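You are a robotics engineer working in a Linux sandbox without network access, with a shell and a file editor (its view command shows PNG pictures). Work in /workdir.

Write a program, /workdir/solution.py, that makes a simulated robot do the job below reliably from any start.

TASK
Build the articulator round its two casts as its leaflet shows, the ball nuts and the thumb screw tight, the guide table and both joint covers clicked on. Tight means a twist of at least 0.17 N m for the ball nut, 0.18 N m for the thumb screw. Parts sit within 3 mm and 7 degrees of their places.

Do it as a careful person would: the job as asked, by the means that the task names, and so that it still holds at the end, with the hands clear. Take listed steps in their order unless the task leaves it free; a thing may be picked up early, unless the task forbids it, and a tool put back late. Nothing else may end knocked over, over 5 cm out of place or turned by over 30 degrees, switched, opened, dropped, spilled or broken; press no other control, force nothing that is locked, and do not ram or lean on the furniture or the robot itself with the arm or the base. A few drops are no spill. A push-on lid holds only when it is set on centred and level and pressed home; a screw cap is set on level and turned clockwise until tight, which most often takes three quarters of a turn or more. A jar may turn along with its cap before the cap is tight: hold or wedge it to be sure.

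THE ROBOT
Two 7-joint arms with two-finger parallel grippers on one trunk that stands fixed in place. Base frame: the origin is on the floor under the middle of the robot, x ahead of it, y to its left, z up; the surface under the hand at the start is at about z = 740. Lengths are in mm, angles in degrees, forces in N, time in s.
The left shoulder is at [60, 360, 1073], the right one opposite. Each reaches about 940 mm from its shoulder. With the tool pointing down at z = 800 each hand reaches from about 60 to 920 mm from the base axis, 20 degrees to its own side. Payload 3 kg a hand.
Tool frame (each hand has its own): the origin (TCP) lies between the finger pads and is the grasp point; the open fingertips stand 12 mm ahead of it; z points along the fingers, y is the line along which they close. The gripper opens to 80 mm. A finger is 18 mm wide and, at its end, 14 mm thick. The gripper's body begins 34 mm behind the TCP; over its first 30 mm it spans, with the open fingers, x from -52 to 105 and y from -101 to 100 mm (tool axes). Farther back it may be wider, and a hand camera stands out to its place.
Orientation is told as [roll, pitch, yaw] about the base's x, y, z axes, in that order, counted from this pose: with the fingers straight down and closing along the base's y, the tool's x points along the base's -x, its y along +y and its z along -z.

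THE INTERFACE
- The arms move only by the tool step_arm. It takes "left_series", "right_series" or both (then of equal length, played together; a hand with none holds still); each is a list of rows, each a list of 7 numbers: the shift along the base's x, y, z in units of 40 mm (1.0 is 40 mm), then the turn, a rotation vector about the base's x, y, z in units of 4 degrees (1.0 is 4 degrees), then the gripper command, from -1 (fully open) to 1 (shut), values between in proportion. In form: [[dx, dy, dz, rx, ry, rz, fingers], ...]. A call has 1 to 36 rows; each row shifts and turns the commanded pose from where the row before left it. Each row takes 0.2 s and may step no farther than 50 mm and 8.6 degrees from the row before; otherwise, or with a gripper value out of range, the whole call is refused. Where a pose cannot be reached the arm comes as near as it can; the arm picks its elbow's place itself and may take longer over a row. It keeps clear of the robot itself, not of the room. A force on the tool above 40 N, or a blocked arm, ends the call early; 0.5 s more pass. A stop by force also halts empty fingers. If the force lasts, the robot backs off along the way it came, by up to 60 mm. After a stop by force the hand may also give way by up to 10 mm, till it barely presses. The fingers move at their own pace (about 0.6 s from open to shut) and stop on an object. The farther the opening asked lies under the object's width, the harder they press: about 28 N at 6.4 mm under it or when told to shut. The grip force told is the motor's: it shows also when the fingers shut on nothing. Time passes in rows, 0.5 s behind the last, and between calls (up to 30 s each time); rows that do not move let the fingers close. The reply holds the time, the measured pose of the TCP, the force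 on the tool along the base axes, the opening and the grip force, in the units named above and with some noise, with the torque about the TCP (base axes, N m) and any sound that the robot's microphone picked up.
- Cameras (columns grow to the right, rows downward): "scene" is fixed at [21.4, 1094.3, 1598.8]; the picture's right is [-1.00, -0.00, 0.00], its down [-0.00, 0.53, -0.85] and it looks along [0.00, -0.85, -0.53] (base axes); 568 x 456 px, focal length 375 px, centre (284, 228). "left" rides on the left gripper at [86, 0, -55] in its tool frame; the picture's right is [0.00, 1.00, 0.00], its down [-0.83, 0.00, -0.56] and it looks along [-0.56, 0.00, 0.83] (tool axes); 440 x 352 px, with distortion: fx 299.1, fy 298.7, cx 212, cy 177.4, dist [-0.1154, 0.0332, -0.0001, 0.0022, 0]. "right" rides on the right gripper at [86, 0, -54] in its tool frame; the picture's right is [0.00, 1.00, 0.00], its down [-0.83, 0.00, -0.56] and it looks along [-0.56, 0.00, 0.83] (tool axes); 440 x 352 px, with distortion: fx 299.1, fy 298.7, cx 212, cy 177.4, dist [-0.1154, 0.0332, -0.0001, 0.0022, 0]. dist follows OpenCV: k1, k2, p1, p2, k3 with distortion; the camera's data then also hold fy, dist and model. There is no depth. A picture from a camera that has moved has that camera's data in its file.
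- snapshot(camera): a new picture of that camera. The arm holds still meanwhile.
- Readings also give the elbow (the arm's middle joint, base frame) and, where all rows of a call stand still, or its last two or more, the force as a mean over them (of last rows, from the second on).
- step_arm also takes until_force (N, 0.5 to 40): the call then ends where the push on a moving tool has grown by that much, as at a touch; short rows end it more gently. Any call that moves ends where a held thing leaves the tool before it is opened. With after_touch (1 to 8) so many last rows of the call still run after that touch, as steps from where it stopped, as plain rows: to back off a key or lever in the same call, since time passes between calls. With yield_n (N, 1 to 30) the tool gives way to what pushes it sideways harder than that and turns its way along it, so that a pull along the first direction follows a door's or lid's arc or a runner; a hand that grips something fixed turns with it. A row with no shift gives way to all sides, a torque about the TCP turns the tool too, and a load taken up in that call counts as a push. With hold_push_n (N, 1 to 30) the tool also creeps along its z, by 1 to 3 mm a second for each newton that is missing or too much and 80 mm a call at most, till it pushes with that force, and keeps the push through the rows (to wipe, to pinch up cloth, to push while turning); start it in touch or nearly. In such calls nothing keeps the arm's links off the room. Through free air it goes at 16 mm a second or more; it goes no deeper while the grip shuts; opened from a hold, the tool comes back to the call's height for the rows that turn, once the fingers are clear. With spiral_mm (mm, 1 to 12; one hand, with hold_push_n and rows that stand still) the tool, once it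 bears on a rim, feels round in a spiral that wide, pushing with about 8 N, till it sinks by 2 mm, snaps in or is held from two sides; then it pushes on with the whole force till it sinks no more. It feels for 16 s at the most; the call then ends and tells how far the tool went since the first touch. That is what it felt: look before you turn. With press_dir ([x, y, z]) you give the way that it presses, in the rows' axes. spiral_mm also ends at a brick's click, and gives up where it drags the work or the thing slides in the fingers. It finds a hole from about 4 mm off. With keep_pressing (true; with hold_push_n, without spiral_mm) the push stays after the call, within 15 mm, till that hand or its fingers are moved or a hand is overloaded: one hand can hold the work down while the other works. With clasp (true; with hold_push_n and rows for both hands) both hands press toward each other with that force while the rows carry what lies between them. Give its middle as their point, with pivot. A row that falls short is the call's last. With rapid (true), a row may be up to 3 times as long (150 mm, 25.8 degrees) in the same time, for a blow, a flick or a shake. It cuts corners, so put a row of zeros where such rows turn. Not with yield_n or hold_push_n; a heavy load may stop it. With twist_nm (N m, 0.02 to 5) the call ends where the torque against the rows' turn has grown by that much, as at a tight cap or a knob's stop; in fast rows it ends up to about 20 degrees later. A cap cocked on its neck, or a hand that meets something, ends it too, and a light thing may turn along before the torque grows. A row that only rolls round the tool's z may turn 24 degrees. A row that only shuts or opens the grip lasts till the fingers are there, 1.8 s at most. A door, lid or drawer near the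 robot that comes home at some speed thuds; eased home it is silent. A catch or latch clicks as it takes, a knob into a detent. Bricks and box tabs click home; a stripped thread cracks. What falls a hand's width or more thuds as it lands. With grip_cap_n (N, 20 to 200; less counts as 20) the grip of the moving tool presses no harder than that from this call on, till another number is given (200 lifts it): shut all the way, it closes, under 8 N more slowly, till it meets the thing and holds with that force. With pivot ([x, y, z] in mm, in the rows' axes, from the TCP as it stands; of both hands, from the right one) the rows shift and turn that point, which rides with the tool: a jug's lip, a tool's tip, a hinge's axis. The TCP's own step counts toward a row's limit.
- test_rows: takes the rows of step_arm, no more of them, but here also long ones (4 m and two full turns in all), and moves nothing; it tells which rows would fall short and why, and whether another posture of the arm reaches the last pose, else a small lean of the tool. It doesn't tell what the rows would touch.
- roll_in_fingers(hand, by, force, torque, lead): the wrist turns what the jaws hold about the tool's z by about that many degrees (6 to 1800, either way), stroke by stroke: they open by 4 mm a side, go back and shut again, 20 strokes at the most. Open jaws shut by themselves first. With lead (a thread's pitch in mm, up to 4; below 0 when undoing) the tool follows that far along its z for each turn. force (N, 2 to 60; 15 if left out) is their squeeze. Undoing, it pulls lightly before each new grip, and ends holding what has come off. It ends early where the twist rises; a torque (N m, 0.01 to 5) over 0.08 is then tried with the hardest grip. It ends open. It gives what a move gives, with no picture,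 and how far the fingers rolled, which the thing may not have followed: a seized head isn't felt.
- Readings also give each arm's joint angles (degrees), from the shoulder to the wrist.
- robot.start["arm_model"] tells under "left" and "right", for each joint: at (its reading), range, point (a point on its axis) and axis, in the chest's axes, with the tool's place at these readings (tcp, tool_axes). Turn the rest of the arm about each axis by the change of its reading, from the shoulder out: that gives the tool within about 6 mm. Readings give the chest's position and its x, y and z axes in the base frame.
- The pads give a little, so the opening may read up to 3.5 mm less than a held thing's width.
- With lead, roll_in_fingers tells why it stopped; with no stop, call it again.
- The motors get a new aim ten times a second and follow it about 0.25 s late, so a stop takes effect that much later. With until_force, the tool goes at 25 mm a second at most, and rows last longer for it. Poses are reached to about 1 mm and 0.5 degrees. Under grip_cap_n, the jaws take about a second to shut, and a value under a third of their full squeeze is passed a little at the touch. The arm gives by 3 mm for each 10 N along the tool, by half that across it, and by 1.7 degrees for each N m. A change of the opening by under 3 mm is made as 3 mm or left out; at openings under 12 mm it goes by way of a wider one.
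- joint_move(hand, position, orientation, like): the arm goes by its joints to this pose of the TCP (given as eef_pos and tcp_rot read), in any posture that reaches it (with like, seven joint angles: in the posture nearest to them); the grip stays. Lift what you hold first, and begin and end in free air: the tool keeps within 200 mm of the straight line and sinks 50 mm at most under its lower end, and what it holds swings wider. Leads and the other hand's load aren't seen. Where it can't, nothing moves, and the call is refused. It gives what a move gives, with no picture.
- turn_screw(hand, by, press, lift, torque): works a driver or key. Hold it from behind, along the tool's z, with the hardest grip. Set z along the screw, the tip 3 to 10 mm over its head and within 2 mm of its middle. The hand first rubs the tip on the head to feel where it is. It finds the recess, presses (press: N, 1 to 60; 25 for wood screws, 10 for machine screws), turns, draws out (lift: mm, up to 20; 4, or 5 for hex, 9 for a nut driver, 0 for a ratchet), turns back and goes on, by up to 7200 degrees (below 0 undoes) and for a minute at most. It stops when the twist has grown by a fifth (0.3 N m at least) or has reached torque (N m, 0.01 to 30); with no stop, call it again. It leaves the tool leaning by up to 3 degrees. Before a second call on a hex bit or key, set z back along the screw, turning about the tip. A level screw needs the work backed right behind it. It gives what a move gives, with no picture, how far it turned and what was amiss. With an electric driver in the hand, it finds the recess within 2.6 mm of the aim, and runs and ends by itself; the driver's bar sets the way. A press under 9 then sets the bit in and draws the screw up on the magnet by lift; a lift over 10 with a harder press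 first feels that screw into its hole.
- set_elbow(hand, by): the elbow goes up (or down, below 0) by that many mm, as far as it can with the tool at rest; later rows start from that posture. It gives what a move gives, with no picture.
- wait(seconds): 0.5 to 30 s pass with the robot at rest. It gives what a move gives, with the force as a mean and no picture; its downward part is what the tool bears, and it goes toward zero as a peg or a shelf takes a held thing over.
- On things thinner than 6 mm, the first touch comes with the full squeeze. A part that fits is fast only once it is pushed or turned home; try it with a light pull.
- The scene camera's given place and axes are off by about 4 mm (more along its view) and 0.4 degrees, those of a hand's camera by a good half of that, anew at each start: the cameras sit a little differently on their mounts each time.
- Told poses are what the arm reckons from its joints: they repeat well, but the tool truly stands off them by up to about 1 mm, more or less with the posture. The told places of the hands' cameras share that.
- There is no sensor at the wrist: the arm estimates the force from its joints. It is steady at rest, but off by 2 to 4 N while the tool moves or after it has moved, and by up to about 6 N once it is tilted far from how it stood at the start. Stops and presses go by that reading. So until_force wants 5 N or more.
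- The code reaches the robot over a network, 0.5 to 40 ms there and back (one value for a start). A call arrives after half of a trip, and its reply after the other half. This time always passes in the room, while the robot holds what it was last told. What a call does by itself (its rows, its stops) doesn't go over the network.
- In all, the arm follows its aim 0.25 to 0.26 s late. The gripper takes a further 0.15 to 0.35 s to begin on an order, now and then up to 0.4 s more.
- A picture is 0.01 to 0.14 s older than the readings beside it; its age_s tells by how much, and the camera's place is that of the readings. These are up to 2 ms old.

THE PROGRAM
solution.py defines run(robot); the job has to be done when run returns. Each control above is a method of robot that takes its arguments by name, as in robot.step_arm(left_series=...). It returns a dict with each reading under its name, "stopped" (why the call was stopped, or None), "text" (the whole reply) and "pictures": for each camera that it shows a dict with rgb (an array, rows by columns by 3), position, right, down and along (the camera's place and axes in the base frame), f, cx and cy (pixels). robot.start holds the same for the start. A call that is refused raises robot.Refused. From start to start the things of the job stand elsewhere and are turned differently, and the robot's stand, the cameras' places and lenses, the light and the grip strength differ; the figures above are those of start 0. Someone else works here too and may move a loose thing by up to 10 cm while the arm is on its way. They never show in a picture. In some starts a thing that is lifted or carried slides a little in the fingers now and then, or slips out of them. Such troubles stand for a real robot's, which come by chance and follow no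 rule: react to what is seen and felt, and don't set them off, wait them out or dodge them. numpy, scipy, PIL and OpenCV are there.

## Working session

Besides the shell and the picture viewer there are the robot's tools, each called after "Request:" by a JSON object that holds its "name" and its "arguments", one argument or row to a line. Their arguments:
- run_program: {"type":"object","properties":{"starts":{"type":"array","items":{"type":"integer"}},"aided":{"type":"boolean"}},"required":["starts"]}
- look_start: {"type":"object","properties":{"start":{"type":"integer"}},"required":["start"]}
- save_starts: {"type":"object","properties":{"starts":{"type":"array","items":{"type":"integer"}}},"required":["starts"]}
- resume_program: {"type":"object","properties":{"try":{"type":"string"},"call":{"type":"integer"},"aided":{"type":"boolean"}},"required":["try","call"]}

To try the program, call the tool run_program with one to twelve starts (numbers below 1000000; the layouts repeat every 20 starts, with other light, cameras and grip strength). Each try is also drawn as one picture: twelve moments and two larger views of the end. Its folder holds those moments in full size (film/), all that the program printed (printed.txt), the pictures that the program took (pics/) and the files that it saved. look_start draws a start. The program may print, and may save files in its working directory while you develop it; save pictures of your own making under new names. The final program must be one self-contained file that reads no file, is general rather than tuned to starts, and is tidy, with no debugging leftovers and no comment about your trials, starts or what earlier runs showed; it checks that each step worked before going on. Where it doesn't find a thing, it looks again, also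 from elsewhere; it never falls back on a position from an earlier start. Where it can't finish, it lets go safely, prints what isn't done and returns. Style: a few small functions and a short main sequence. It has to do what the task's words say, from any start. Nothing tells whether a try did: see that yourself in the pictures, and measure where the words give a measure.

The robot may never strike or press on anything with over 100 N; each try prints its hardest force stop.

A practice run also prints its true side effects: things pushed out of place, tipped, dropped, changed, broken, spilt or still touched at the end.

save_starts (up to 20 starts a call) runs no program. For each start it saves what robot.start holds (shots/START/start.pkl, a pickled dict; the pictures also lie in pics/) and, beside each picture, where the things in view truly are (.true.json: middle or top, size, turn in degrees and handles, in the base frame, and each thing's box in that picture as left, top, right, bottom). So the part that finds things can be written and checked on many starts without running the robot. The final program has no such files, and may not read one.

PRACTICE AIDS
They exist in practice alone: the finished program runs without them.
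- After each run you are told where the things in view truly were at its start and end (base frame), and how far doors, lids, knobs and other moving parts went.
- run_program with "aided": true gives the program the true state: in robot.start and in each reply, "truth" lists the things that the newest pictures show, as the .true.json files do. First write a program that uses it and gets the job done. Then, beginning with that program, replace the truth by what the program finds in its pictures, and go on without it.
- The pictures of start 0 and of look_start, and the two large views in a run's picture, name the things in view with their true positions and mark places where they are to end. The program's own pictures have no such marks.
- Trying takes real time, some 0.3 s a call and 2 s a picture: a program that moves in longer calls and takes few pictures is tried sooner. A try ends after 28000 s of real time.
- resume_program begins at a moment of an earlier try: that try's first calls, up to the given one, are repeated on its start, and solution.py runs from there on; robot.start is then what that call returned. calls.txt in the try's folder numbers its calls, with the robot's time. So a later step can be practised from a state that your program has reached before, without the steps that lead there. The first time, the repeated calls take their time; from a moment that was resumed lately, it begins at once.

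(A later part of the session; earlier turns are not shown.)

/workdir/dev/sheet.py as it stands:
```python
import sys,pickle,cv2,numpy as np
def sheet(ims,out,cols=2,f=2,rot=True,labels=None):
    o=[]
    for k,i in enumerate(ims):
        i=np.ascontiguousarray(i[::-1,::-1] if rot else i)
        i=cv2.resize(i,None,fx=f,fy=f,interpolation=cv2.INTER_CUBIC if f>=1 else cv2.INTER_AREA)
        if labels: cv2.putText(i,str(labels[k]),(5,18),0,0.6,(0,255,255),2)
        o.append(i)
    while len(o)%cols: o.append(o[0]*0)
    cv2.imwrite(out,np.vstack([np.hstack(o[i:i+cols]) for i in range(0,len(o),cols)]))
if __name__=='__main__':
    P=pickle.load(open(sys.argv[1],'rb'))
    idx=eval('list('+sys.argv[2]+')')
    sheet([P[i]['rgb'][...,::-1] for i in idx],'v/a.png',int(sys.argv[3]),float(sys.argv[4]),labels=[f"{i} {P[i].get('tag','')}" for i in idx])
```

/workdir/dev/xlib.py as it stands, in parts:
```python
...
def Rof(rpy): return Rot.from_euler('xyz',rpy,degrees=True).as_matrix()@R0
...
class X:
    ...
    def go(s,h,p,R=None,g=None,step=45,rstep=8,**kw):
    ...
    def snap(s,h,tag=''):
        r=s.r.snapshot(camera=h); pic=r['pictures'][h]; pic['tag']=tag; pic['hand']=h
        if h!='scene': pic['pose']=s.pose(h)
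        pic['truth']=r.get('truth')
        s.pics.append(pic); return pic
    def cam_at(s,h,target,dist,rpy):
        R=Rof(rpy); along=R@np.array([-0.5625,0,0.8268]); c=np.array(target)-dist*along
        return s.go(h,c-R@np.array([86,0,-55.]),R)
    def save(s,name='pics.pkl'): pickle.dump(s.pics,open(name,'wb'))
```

Request:
{"name": "run_program", "arguments": {
  "starts": [10,17,16],
  "aided": true
}}

```text
start 10: the program ran to its end; ended at 139 s after 101 calls; force stops 0; side effects: none; picture: runs/007_start10/film.png
truly, at the start (base frame, mm): lower articulator frame middle [601.0, -70.0, 791.0], turned -87.0 degrees; articulator pillar middle [714.0, -250.0, 799.0], turned -88.0 degrees; articulator pillar middle [716.0, -300.0, 799.0], turned -88.0 degrees; articulator crossbar middle [667.0, 96.0, 745.0], turned -85.0 degrees; lower mounting plate middle [397.0, -222.0, 747.0], turned -28.0 degrees; mounted lower cast middle [638.0, -260.0, 757.0], turned -77.0 degrees; wax bite record middle [463.0, -79.0, 744.0], turned -2.0 degrees; mounted upper cast middle [525.0, -363.0, 759.0], turned -32.0 degrees; upper mounting plate middle [386.0, -323.0, 745.0], turned 108.0 degrees; upper articulator frame middle [548.0, 97.0, 745.0], turned -91.0 degrees; incisal pin middle [717.0, -349.0, 804.0], turned -88.0 degrees; ball nut middle [371.0, 63.0, 752.0], turned 138.0 degrees; ball nut middle [429.0, 4.0, 752.0], turned 87.0 degrees; incisal guide table middle [452.0, -138.0, 749.0], turned 111.0 degrees; thumb screw middle [542.0, 69.0, 764.0], turned -1.0 degrees; joint cover middle [756.0, 111.0, 747.0], turned 19.0 degrees
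truly, at the end (base frame, mm): lower articulator frame middle [601.0, -70.0, 791.0], turned -87.0 degrees; articulator pillar middle [716.0, -300.0, 799.0], turned -88.0 degrees; articulator crossbar middle [667.0, 96.0, 745.0], turned -85.0 degrees; lower mounting plate middle [396.0, -221.0, 747.0], turned -27.0 degrees; mounted lower cast middle [638.0, -260.0, 757.0], turned -77.0 degrees; wax bite record middle [463.0, -79.0, 744.0], turned -1.0 degrees; mounted upper cast middle [525.0, -363.0, 759.0], turned -32.0 degrees; upper mounting plate middle [388.0, -323.0, 745.0], turned 109.0 degrees; upper articulator frame middle [548.0, 97.0, 745.0], turned -91.0 degrees; incisal pin middle [717.0, -349.0, 804.0], turned -88.0 degrees; ball nut middle [371.0, 63.0, 752.0], turned 138.0 degrees; ball nut middle [429.0, 4.0, 752.0], turned 87.0 degrees; incisal guide table middle [452.0, -138.0, 750.0], turned 111.0 degrees; thumb screw middle [542.0, 69.0, 764.0], turned -1.0 degrees; joint cover middle [756.0, 111.0, 747.0], turned 19.0 degrees; joint cover middle [599.0, -177.0, 747.0], turned -56.0 degrees
lower mounting plate 57.0 19.8 [-0.5, 0.5, 1.4] [396.6, -221.8, 754.3]
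wax bite record 61.5 19.6 [1.1, 0.5, 2.5] [463.3, -79.8, 754.0]
upper mounting plate 57.1 20.3 [-0.4, 0.0, 2.1] [385.7, -322.5, 753.6]
ball nut 24.5 19.9 [-1.3, -0.1, 1.2] [371.5, 62.9, 754.5]
incisal guide table 28.7 17.7 [-0.4, -0.9, 1.9] [452.5, -138.4, 760.4]
real 129.0172564983368

start 17: the program ran to its end; ended at 110 s after 81 calls; force stops 0; side effects: none; picture: runs/007_start17/film.png
truly, at the start (base frame, mm): lower articulator frame middle [628.0, -142.0, 791.0], turned -72.0 degrees; articulator pillar middle [764.0, -323.0, 799.0], turned -84.0 degrees; articulator pillar middle [769.0, -373.0, 799.0], turned -84.0 degrees; articulator crossbar middle [720.0, 45.0, 745.0], turned -90.0 degrees; lower mounting plate middle [656.0, -314.0, 747.0], turned 139.0 degrees; mounted lower cast middle [470.0, -170.0, 757.0], turned 94.0 degrees; wax bite record middle [777.0, -230.0, 744.0], turned -89.0 degrees; mounted upper cast middle [353.0, -275.0, 759.0], turned -161.0 degrees; upper mounting plate middle [518.0, -311.0, 745.0], turned -71.0 degrees; upper articulator frame middle [594.0, 69.0, 745.0], turned -79.0 degrees; incisal pin middle [774.0, -421.0, 804.0], turned -84.0 degrees; ball nut middle [344.0, -28.0, 752.0], turned 64.0 degrees; ball nut middle [497.0, -79.0, 752.0], turned -11.0 degrees; incisal guide table middle [773.0, 93.0, 749.0], turned 155.0 degrees; thumb screw middle [458.0, -67.0, 758.0], turned -93.0 degrees; joint cover middle [776.0, -138.0, 747.0], turned -72.0 degrees
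truly, at the end (base frame, mm): lower articulator frame middle [628.0, -142.0, 791.0], turned -72.0 degrees; articulator pillar middle [764.0, -323.0, 799.0], turned -84.0 degrees; articulator pillar middle [769.0, -373.0, 799.0], turned -84.0 degrees; articulator crossbar middle [720.0, 45.0, 745.0], turned -90.0 degrees; lower mounting plate middle [656.0, -314.0, 747.0], turned 139.0 degrees; mounted lower cast middle [471.0, -171.0, 757.0], turned 94.0 degrees; wax bite record middle [777.0, -230.0, 744.0], turned -89.0 degrees; mounted upper cast middle [353.0, -275.0, 759.0], turned -160.0 degrees; upper mounting plate middle [518.0, -311.0, 745.0], turned -71.0 degrees; upper articulator frame middle [594.0, 69.0, 745.0], turned -79.0 degrees; incisal pin middle [774.0, -421.0, 804.0], turned -84.0 degrees; ball nut middle [344.0, -29.0, 752.0], turned 68.0 degrees; ball nut middle [497.0, -79.0, 752.0], turned -11.0 degrees; incisal guide table middle [773.0, 93.0, 749.0], turned 155.0 degrees; thumb screw middle [459.0, -68.0, 758.0], turned -99.0 degrees; joint cover middle [776.0, -138.0, 747.0], turned -72.0 degrees
mounted lower cast 63.5 16.7 [0.8, -1.1, 0.0] [469.8, -170.6, 762.5]
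mounted upper cast 55.5 17.4 [1.3, -0.9, -0.9] [352.8, -275.1, 775.7]
ball nut 22.8 19.4 [0.8, 0.1, 1.1] [343.8, -28.0, 753.6]
thumb screw 4.7 22.6 [0.0, -0.6, 0.6] [457.5, -66.6, 770.9]
real 105.4581048488617

start 16: the program ran to its end; ended at 141 s after 102 calls; force stops 0; side effects: none; picture: runs/007_start16/film.png
truly, at the start (base frame, mm): lower articulator frame middle [608.0, -165.0, 791.0], turned -89.0 degrees; articulator pillar middle [718.0, -387.0, 799.0], turned -91.0 degrees; articulator pillar middle [717.0, -437.0, 799.0], turned -91.0 degrees; articulator crossbar middle [670.0, -5.0, 745.0], turned -90.0 degrees; lower mounting plate middle [372.0, -296.0, 747.0], turned 125.0 degrees; mounted lower cast middle [562.0, -331.0, 757.0], turned -91.0 degrees; wax bite record middle [731.0, -311.0, 744.0], turned -89.0 degrees; mounted upper cast middle [393.0, -191.0, 759.0], turned 149.0 degrees; upper mounting plate middle [483.0, -447.0, 745.0], turned -23.0 degrees; upper articulator frame middle [548.0, -10.0, 745.0], turned -90.0 degrees; incisal pin middle [715.0, -486.0, 804.0], turned -91.0 degrees; ball nut middle [722.0, 45.0, 752.0], turned 15.0 degrees; ball nut middle [470.0, -226.0, 752.0], turned -99.0 degrees; incisal guide table middle [658.0, -333.0, 749.0], turned 133.0 degrees; thumb screw middle [631.0, -450.0, 758.0], turned -51.0 degrees; joint cover middle [384.0, 8.0, 747.0], turned 138.0 degrees
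truly, at the end (base frame, mm): lower articulator frame middle [608.0, -165.0, 791.0], turned -89.0 degrees; articulator pillar middle [718.0, -387.0, 799.0], turned -91.0 degrees; articulator pillar middle [717.0, -437.0, 799.0], turned -91.0 degrees; articulator crossbar middle [670.0, -5.0, 745.0], turned -90.0 degrees; lower mounting plate middle [440.0, -303.0, 747.0], turned 125.0 degrees; mounted lower cast middle [562.0, -331.0, 757.0], turned -91.0 degrees; wax bite record middle [731.0, -311.0, 744.0], turned -89.0 degrees; mounted upper cast middle [394.0, -191.0, 759.0], turned 149.0 degrees; upper mounting plate middle [483.0, -447.0, 745.0], turned -23.0 degrees; upper articulator frame middle [548.0, -10.0, 745.0], turned -90.0 degrees; incisal pin middle [715.0, -486.0, 804.0], turned -91.0 degrees; ball nut middle [722.0, 45.0, 752.0], turned 15.0 degrees; ball nut middle [471.0, -226.0, 752.0], turned -99.0 degrees; incisal guide table middle [658.0, -333.0, 749.0], turned 133.0 degrees; thumb screw middle [631.0, -450.0, 758.0], turned -51.0 degrees; joint cover middle [386.0, 7.0, 747.0], turned 138.0 degrees
lower mounting plate 0.0 16.3 [-0.4, -1.3, -2.7] [372.3, -296.0, 753.9]
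mounted upper cast 55.7 16.6 [1.1, 1.2, -1.3] [392.9, -191.1, 775.6]
ball nut 24.2 16.6 [0.6, -1.2, -1.7] [469.5, -226.3, 753.7]
joint cover 24.4 16.6 [0.4, 1.5, -2.5] [384.2, 7.3, 753.6]
real 112.29109930992126
```

```bash
cd /workdir; python3 -c "
import sys;sys.path.insert(0,'dev')
from sheet import *
ims=[];lab=[];seen={}
for s in (10,17,16):
    P=pickle.load(open(f'runs/007_start{s}/pics.pkl','rb'))
    for i,p in enumerate(P):
        n=p['tag'].replace(' held','')
        if seen.setdefault(n,s)!=s or n[0]=='g': continue
        h=95 if any(k in n for k in ('cast','plate','wax')) else 55
        cy=177
        if i%4==0: h+=25; cy=min(352-h,280)
        ims.append(cv2.resize(p['rgb'][cy-h:cy+h,214-h:214+h,::-1],(250,250),interpolation=cv2.INTER_CUBIC));lab.append(f'{s}/{i}')
print(seen)
sheet(ims,'v/a.png',8,1,labels=lab)
sheet([p['rgb'][...,::-1] for p in P[16:]],'v/b.png',4,1,labels=[f'{16+i} '+p['tag'] for i,p in enumerate(P[16:])])
"
```

```text
{'lower mounting plate': 10, 'wax bite record': 10, 'upper mounting plate': 10, 'ball nut': 10, 'incisal guide table': 10, 'mounted lower cast': 17, 'mounted upper cast': 17, 'thumb screw': 17, 'joint cover': 16, 'grip 0': 16, 'grip 90': 16, 'grip 180': 16, 'grip g-1': 16, 'g-1': 16, 'grip g0': 16, 'g0': 16, 'grip g1': 16, 'g1': 16, 'grip front': 16}
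```

View /workdir/v/a.png

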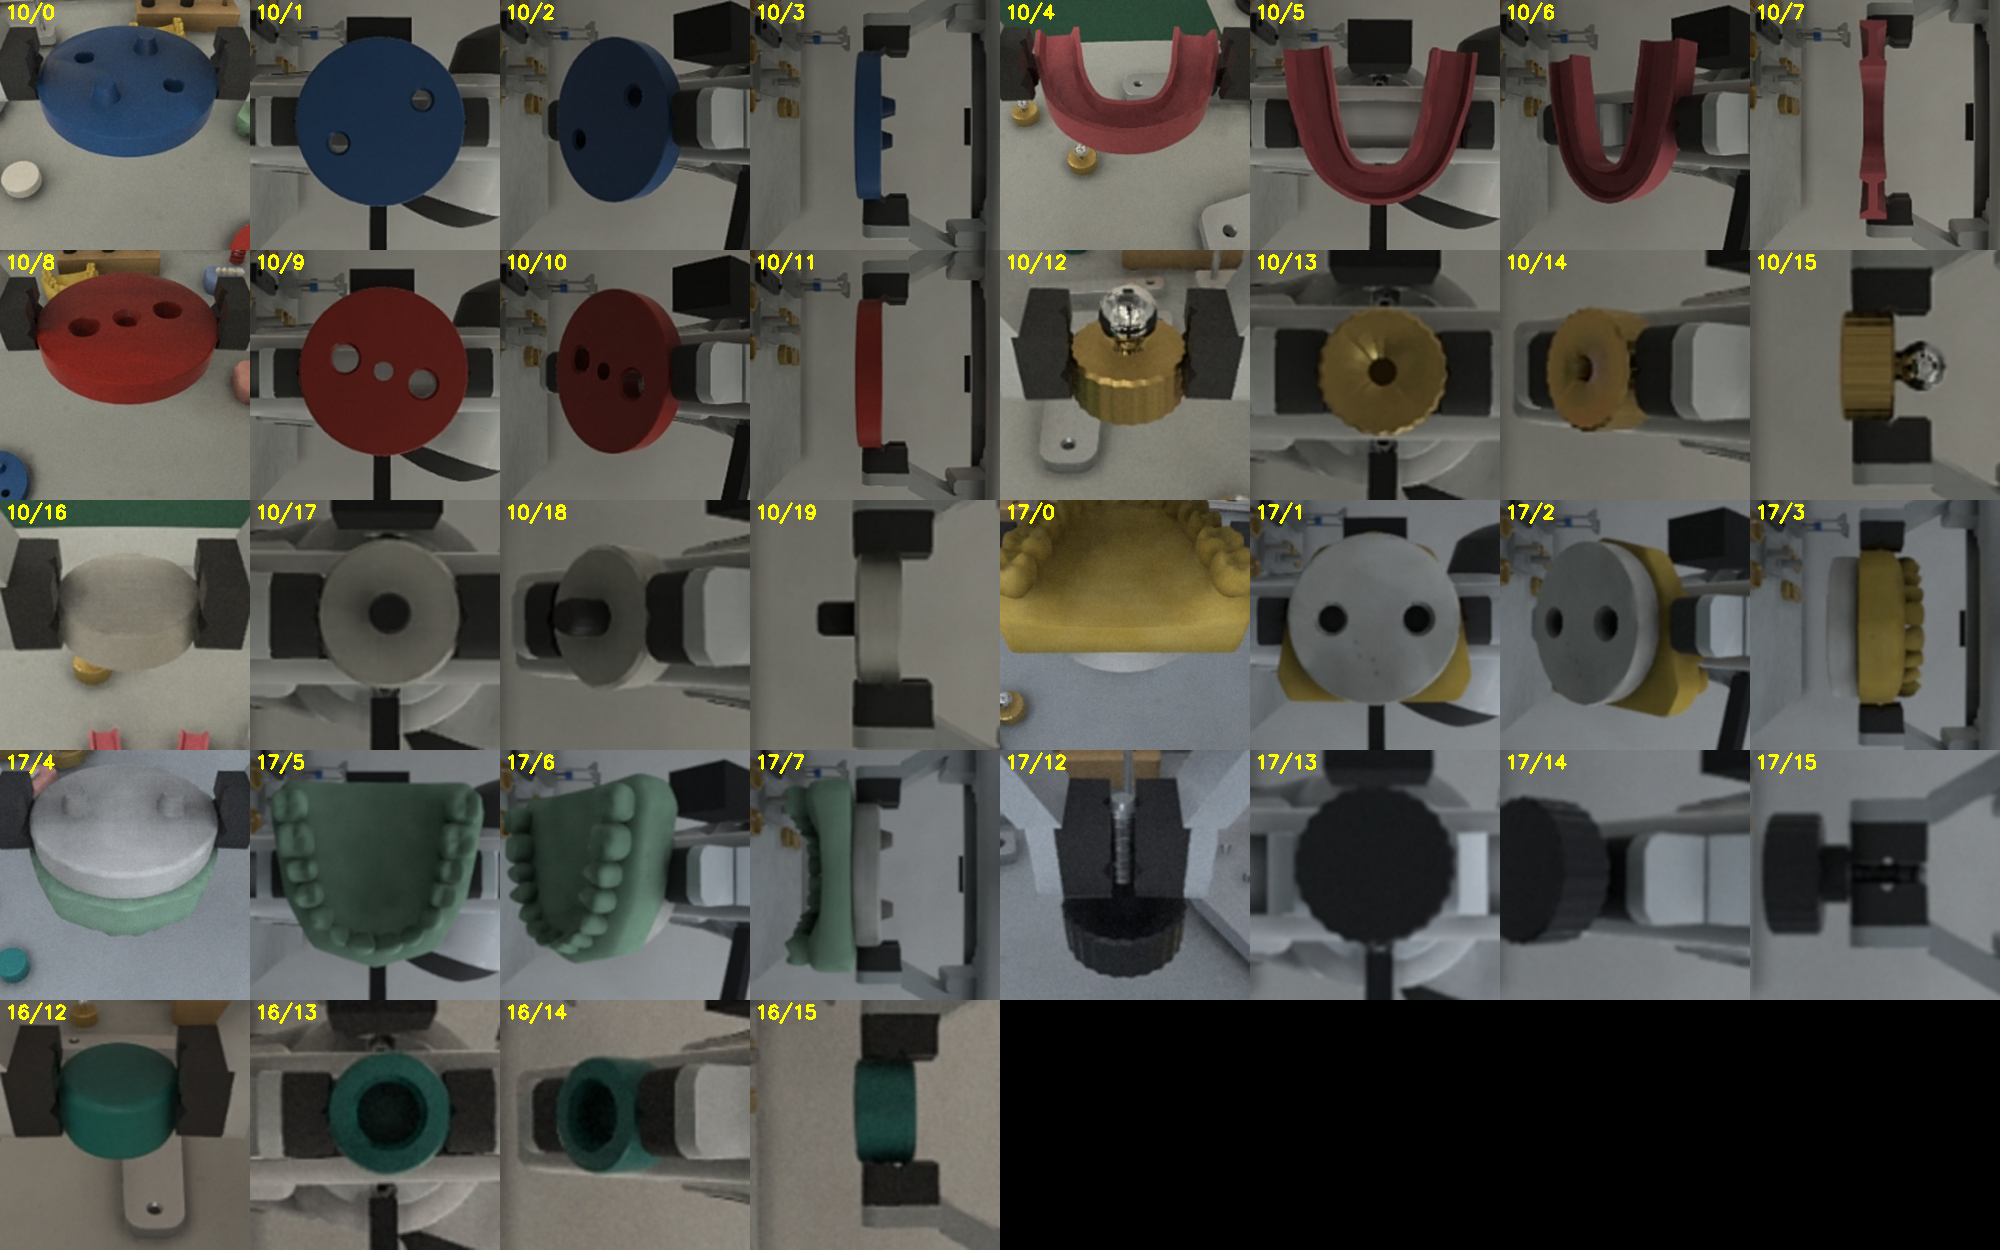

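View /workdir/v/b.png

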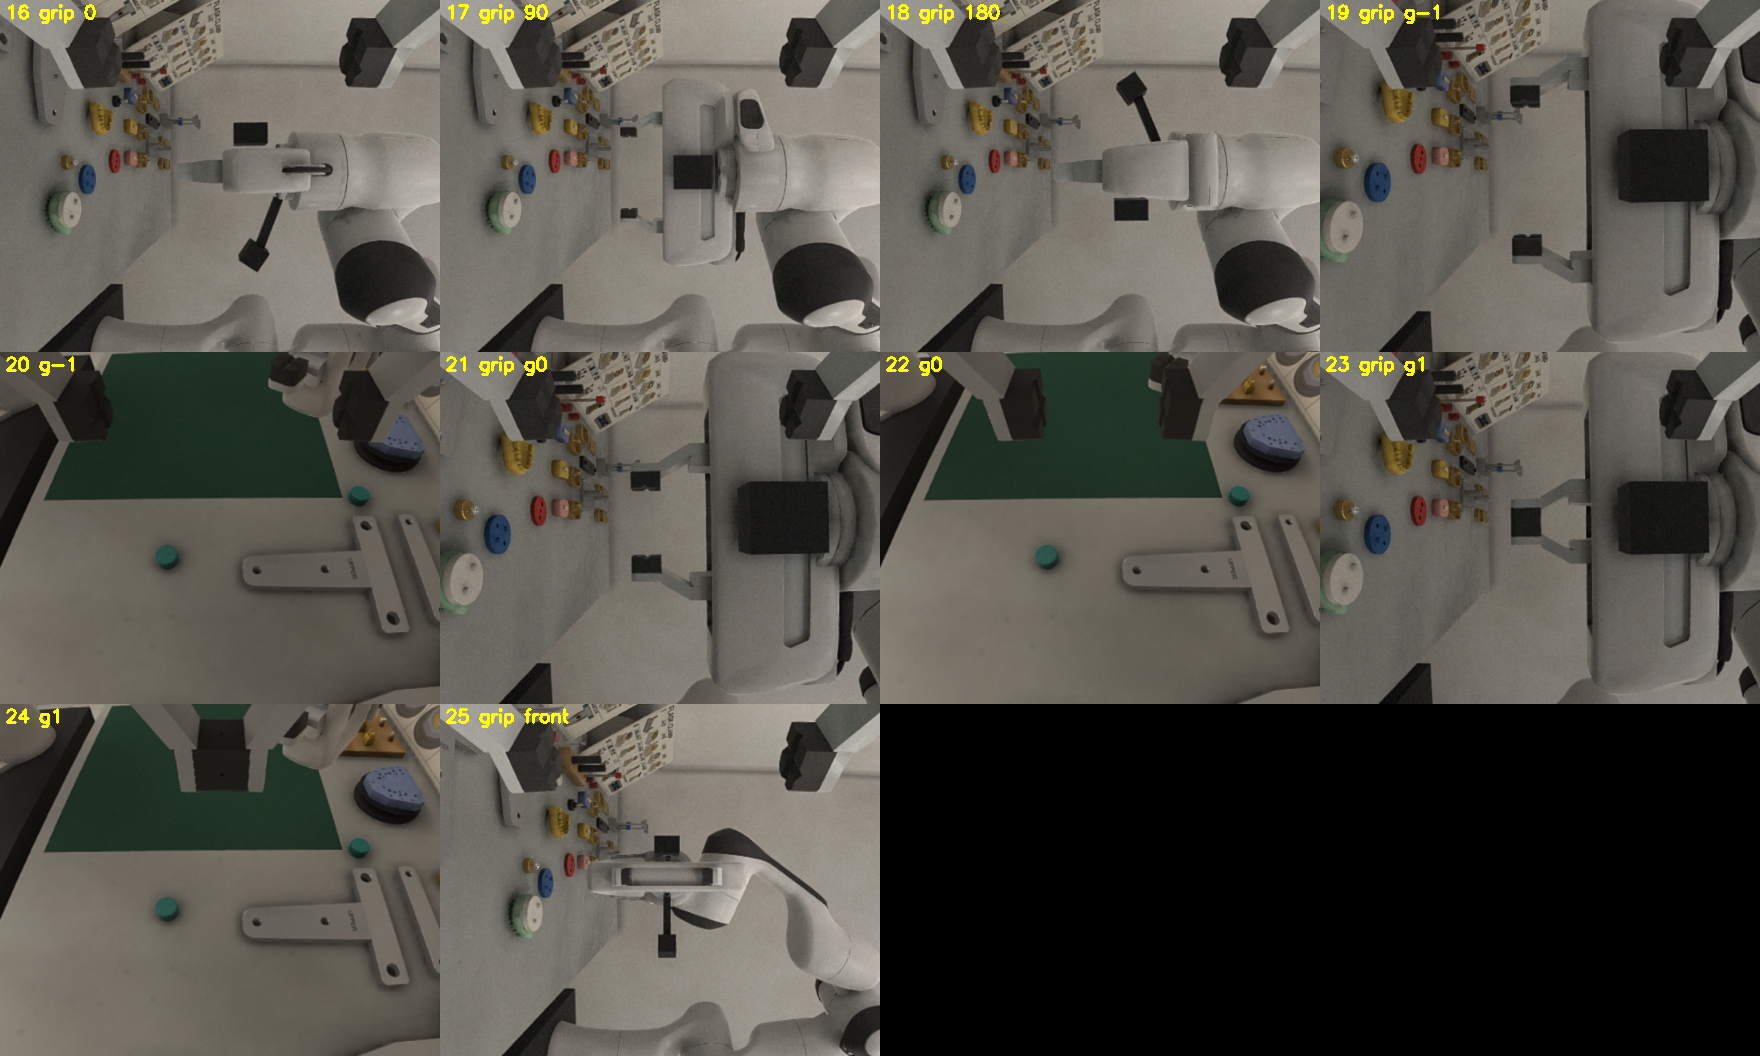

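```bash
cd /workdir
cat dev/xlib.py > solution.py; cat >> solution.py <<'E'
def run(robot):
    x=X(robot); t0=time.time()
    T={t['name']:t for t in robot.start['truth']}
    park={'left':[400,520,1040],'right':[400,-600,1040]}
    x.go('left',park['left'])
    c=np.array(T['lower articulator frame']['centre']); c[2]=752
    for h,ys,sg in (('right',[-430,-270,-110],1),('left',[240,100,-40],-1)):
        for cx,pitch,yy in ((380,25,ys),(590,15,ys[::-1])):
            for y in yy:
                R=Rof([0,pitch,0])
                x.go(h,np.array([cx,y,1055])-R@np.array([86,0,-55.]),R); x.snap(h,'survey')
        for rpy,d in (([0,0,-70*sg],240),([0,-20,0],290),([0,20,0],200),([0,0,90*sg],240),([0,0,180*sg],240)):
            x.cam_at(h,c,d,rpy); x.snap(h,'cal')
        x.go(h,park[h],Rof([0,0,0]))
    x.save(); print('real',time.time()-t0)
E
```

```text
(no output)
```

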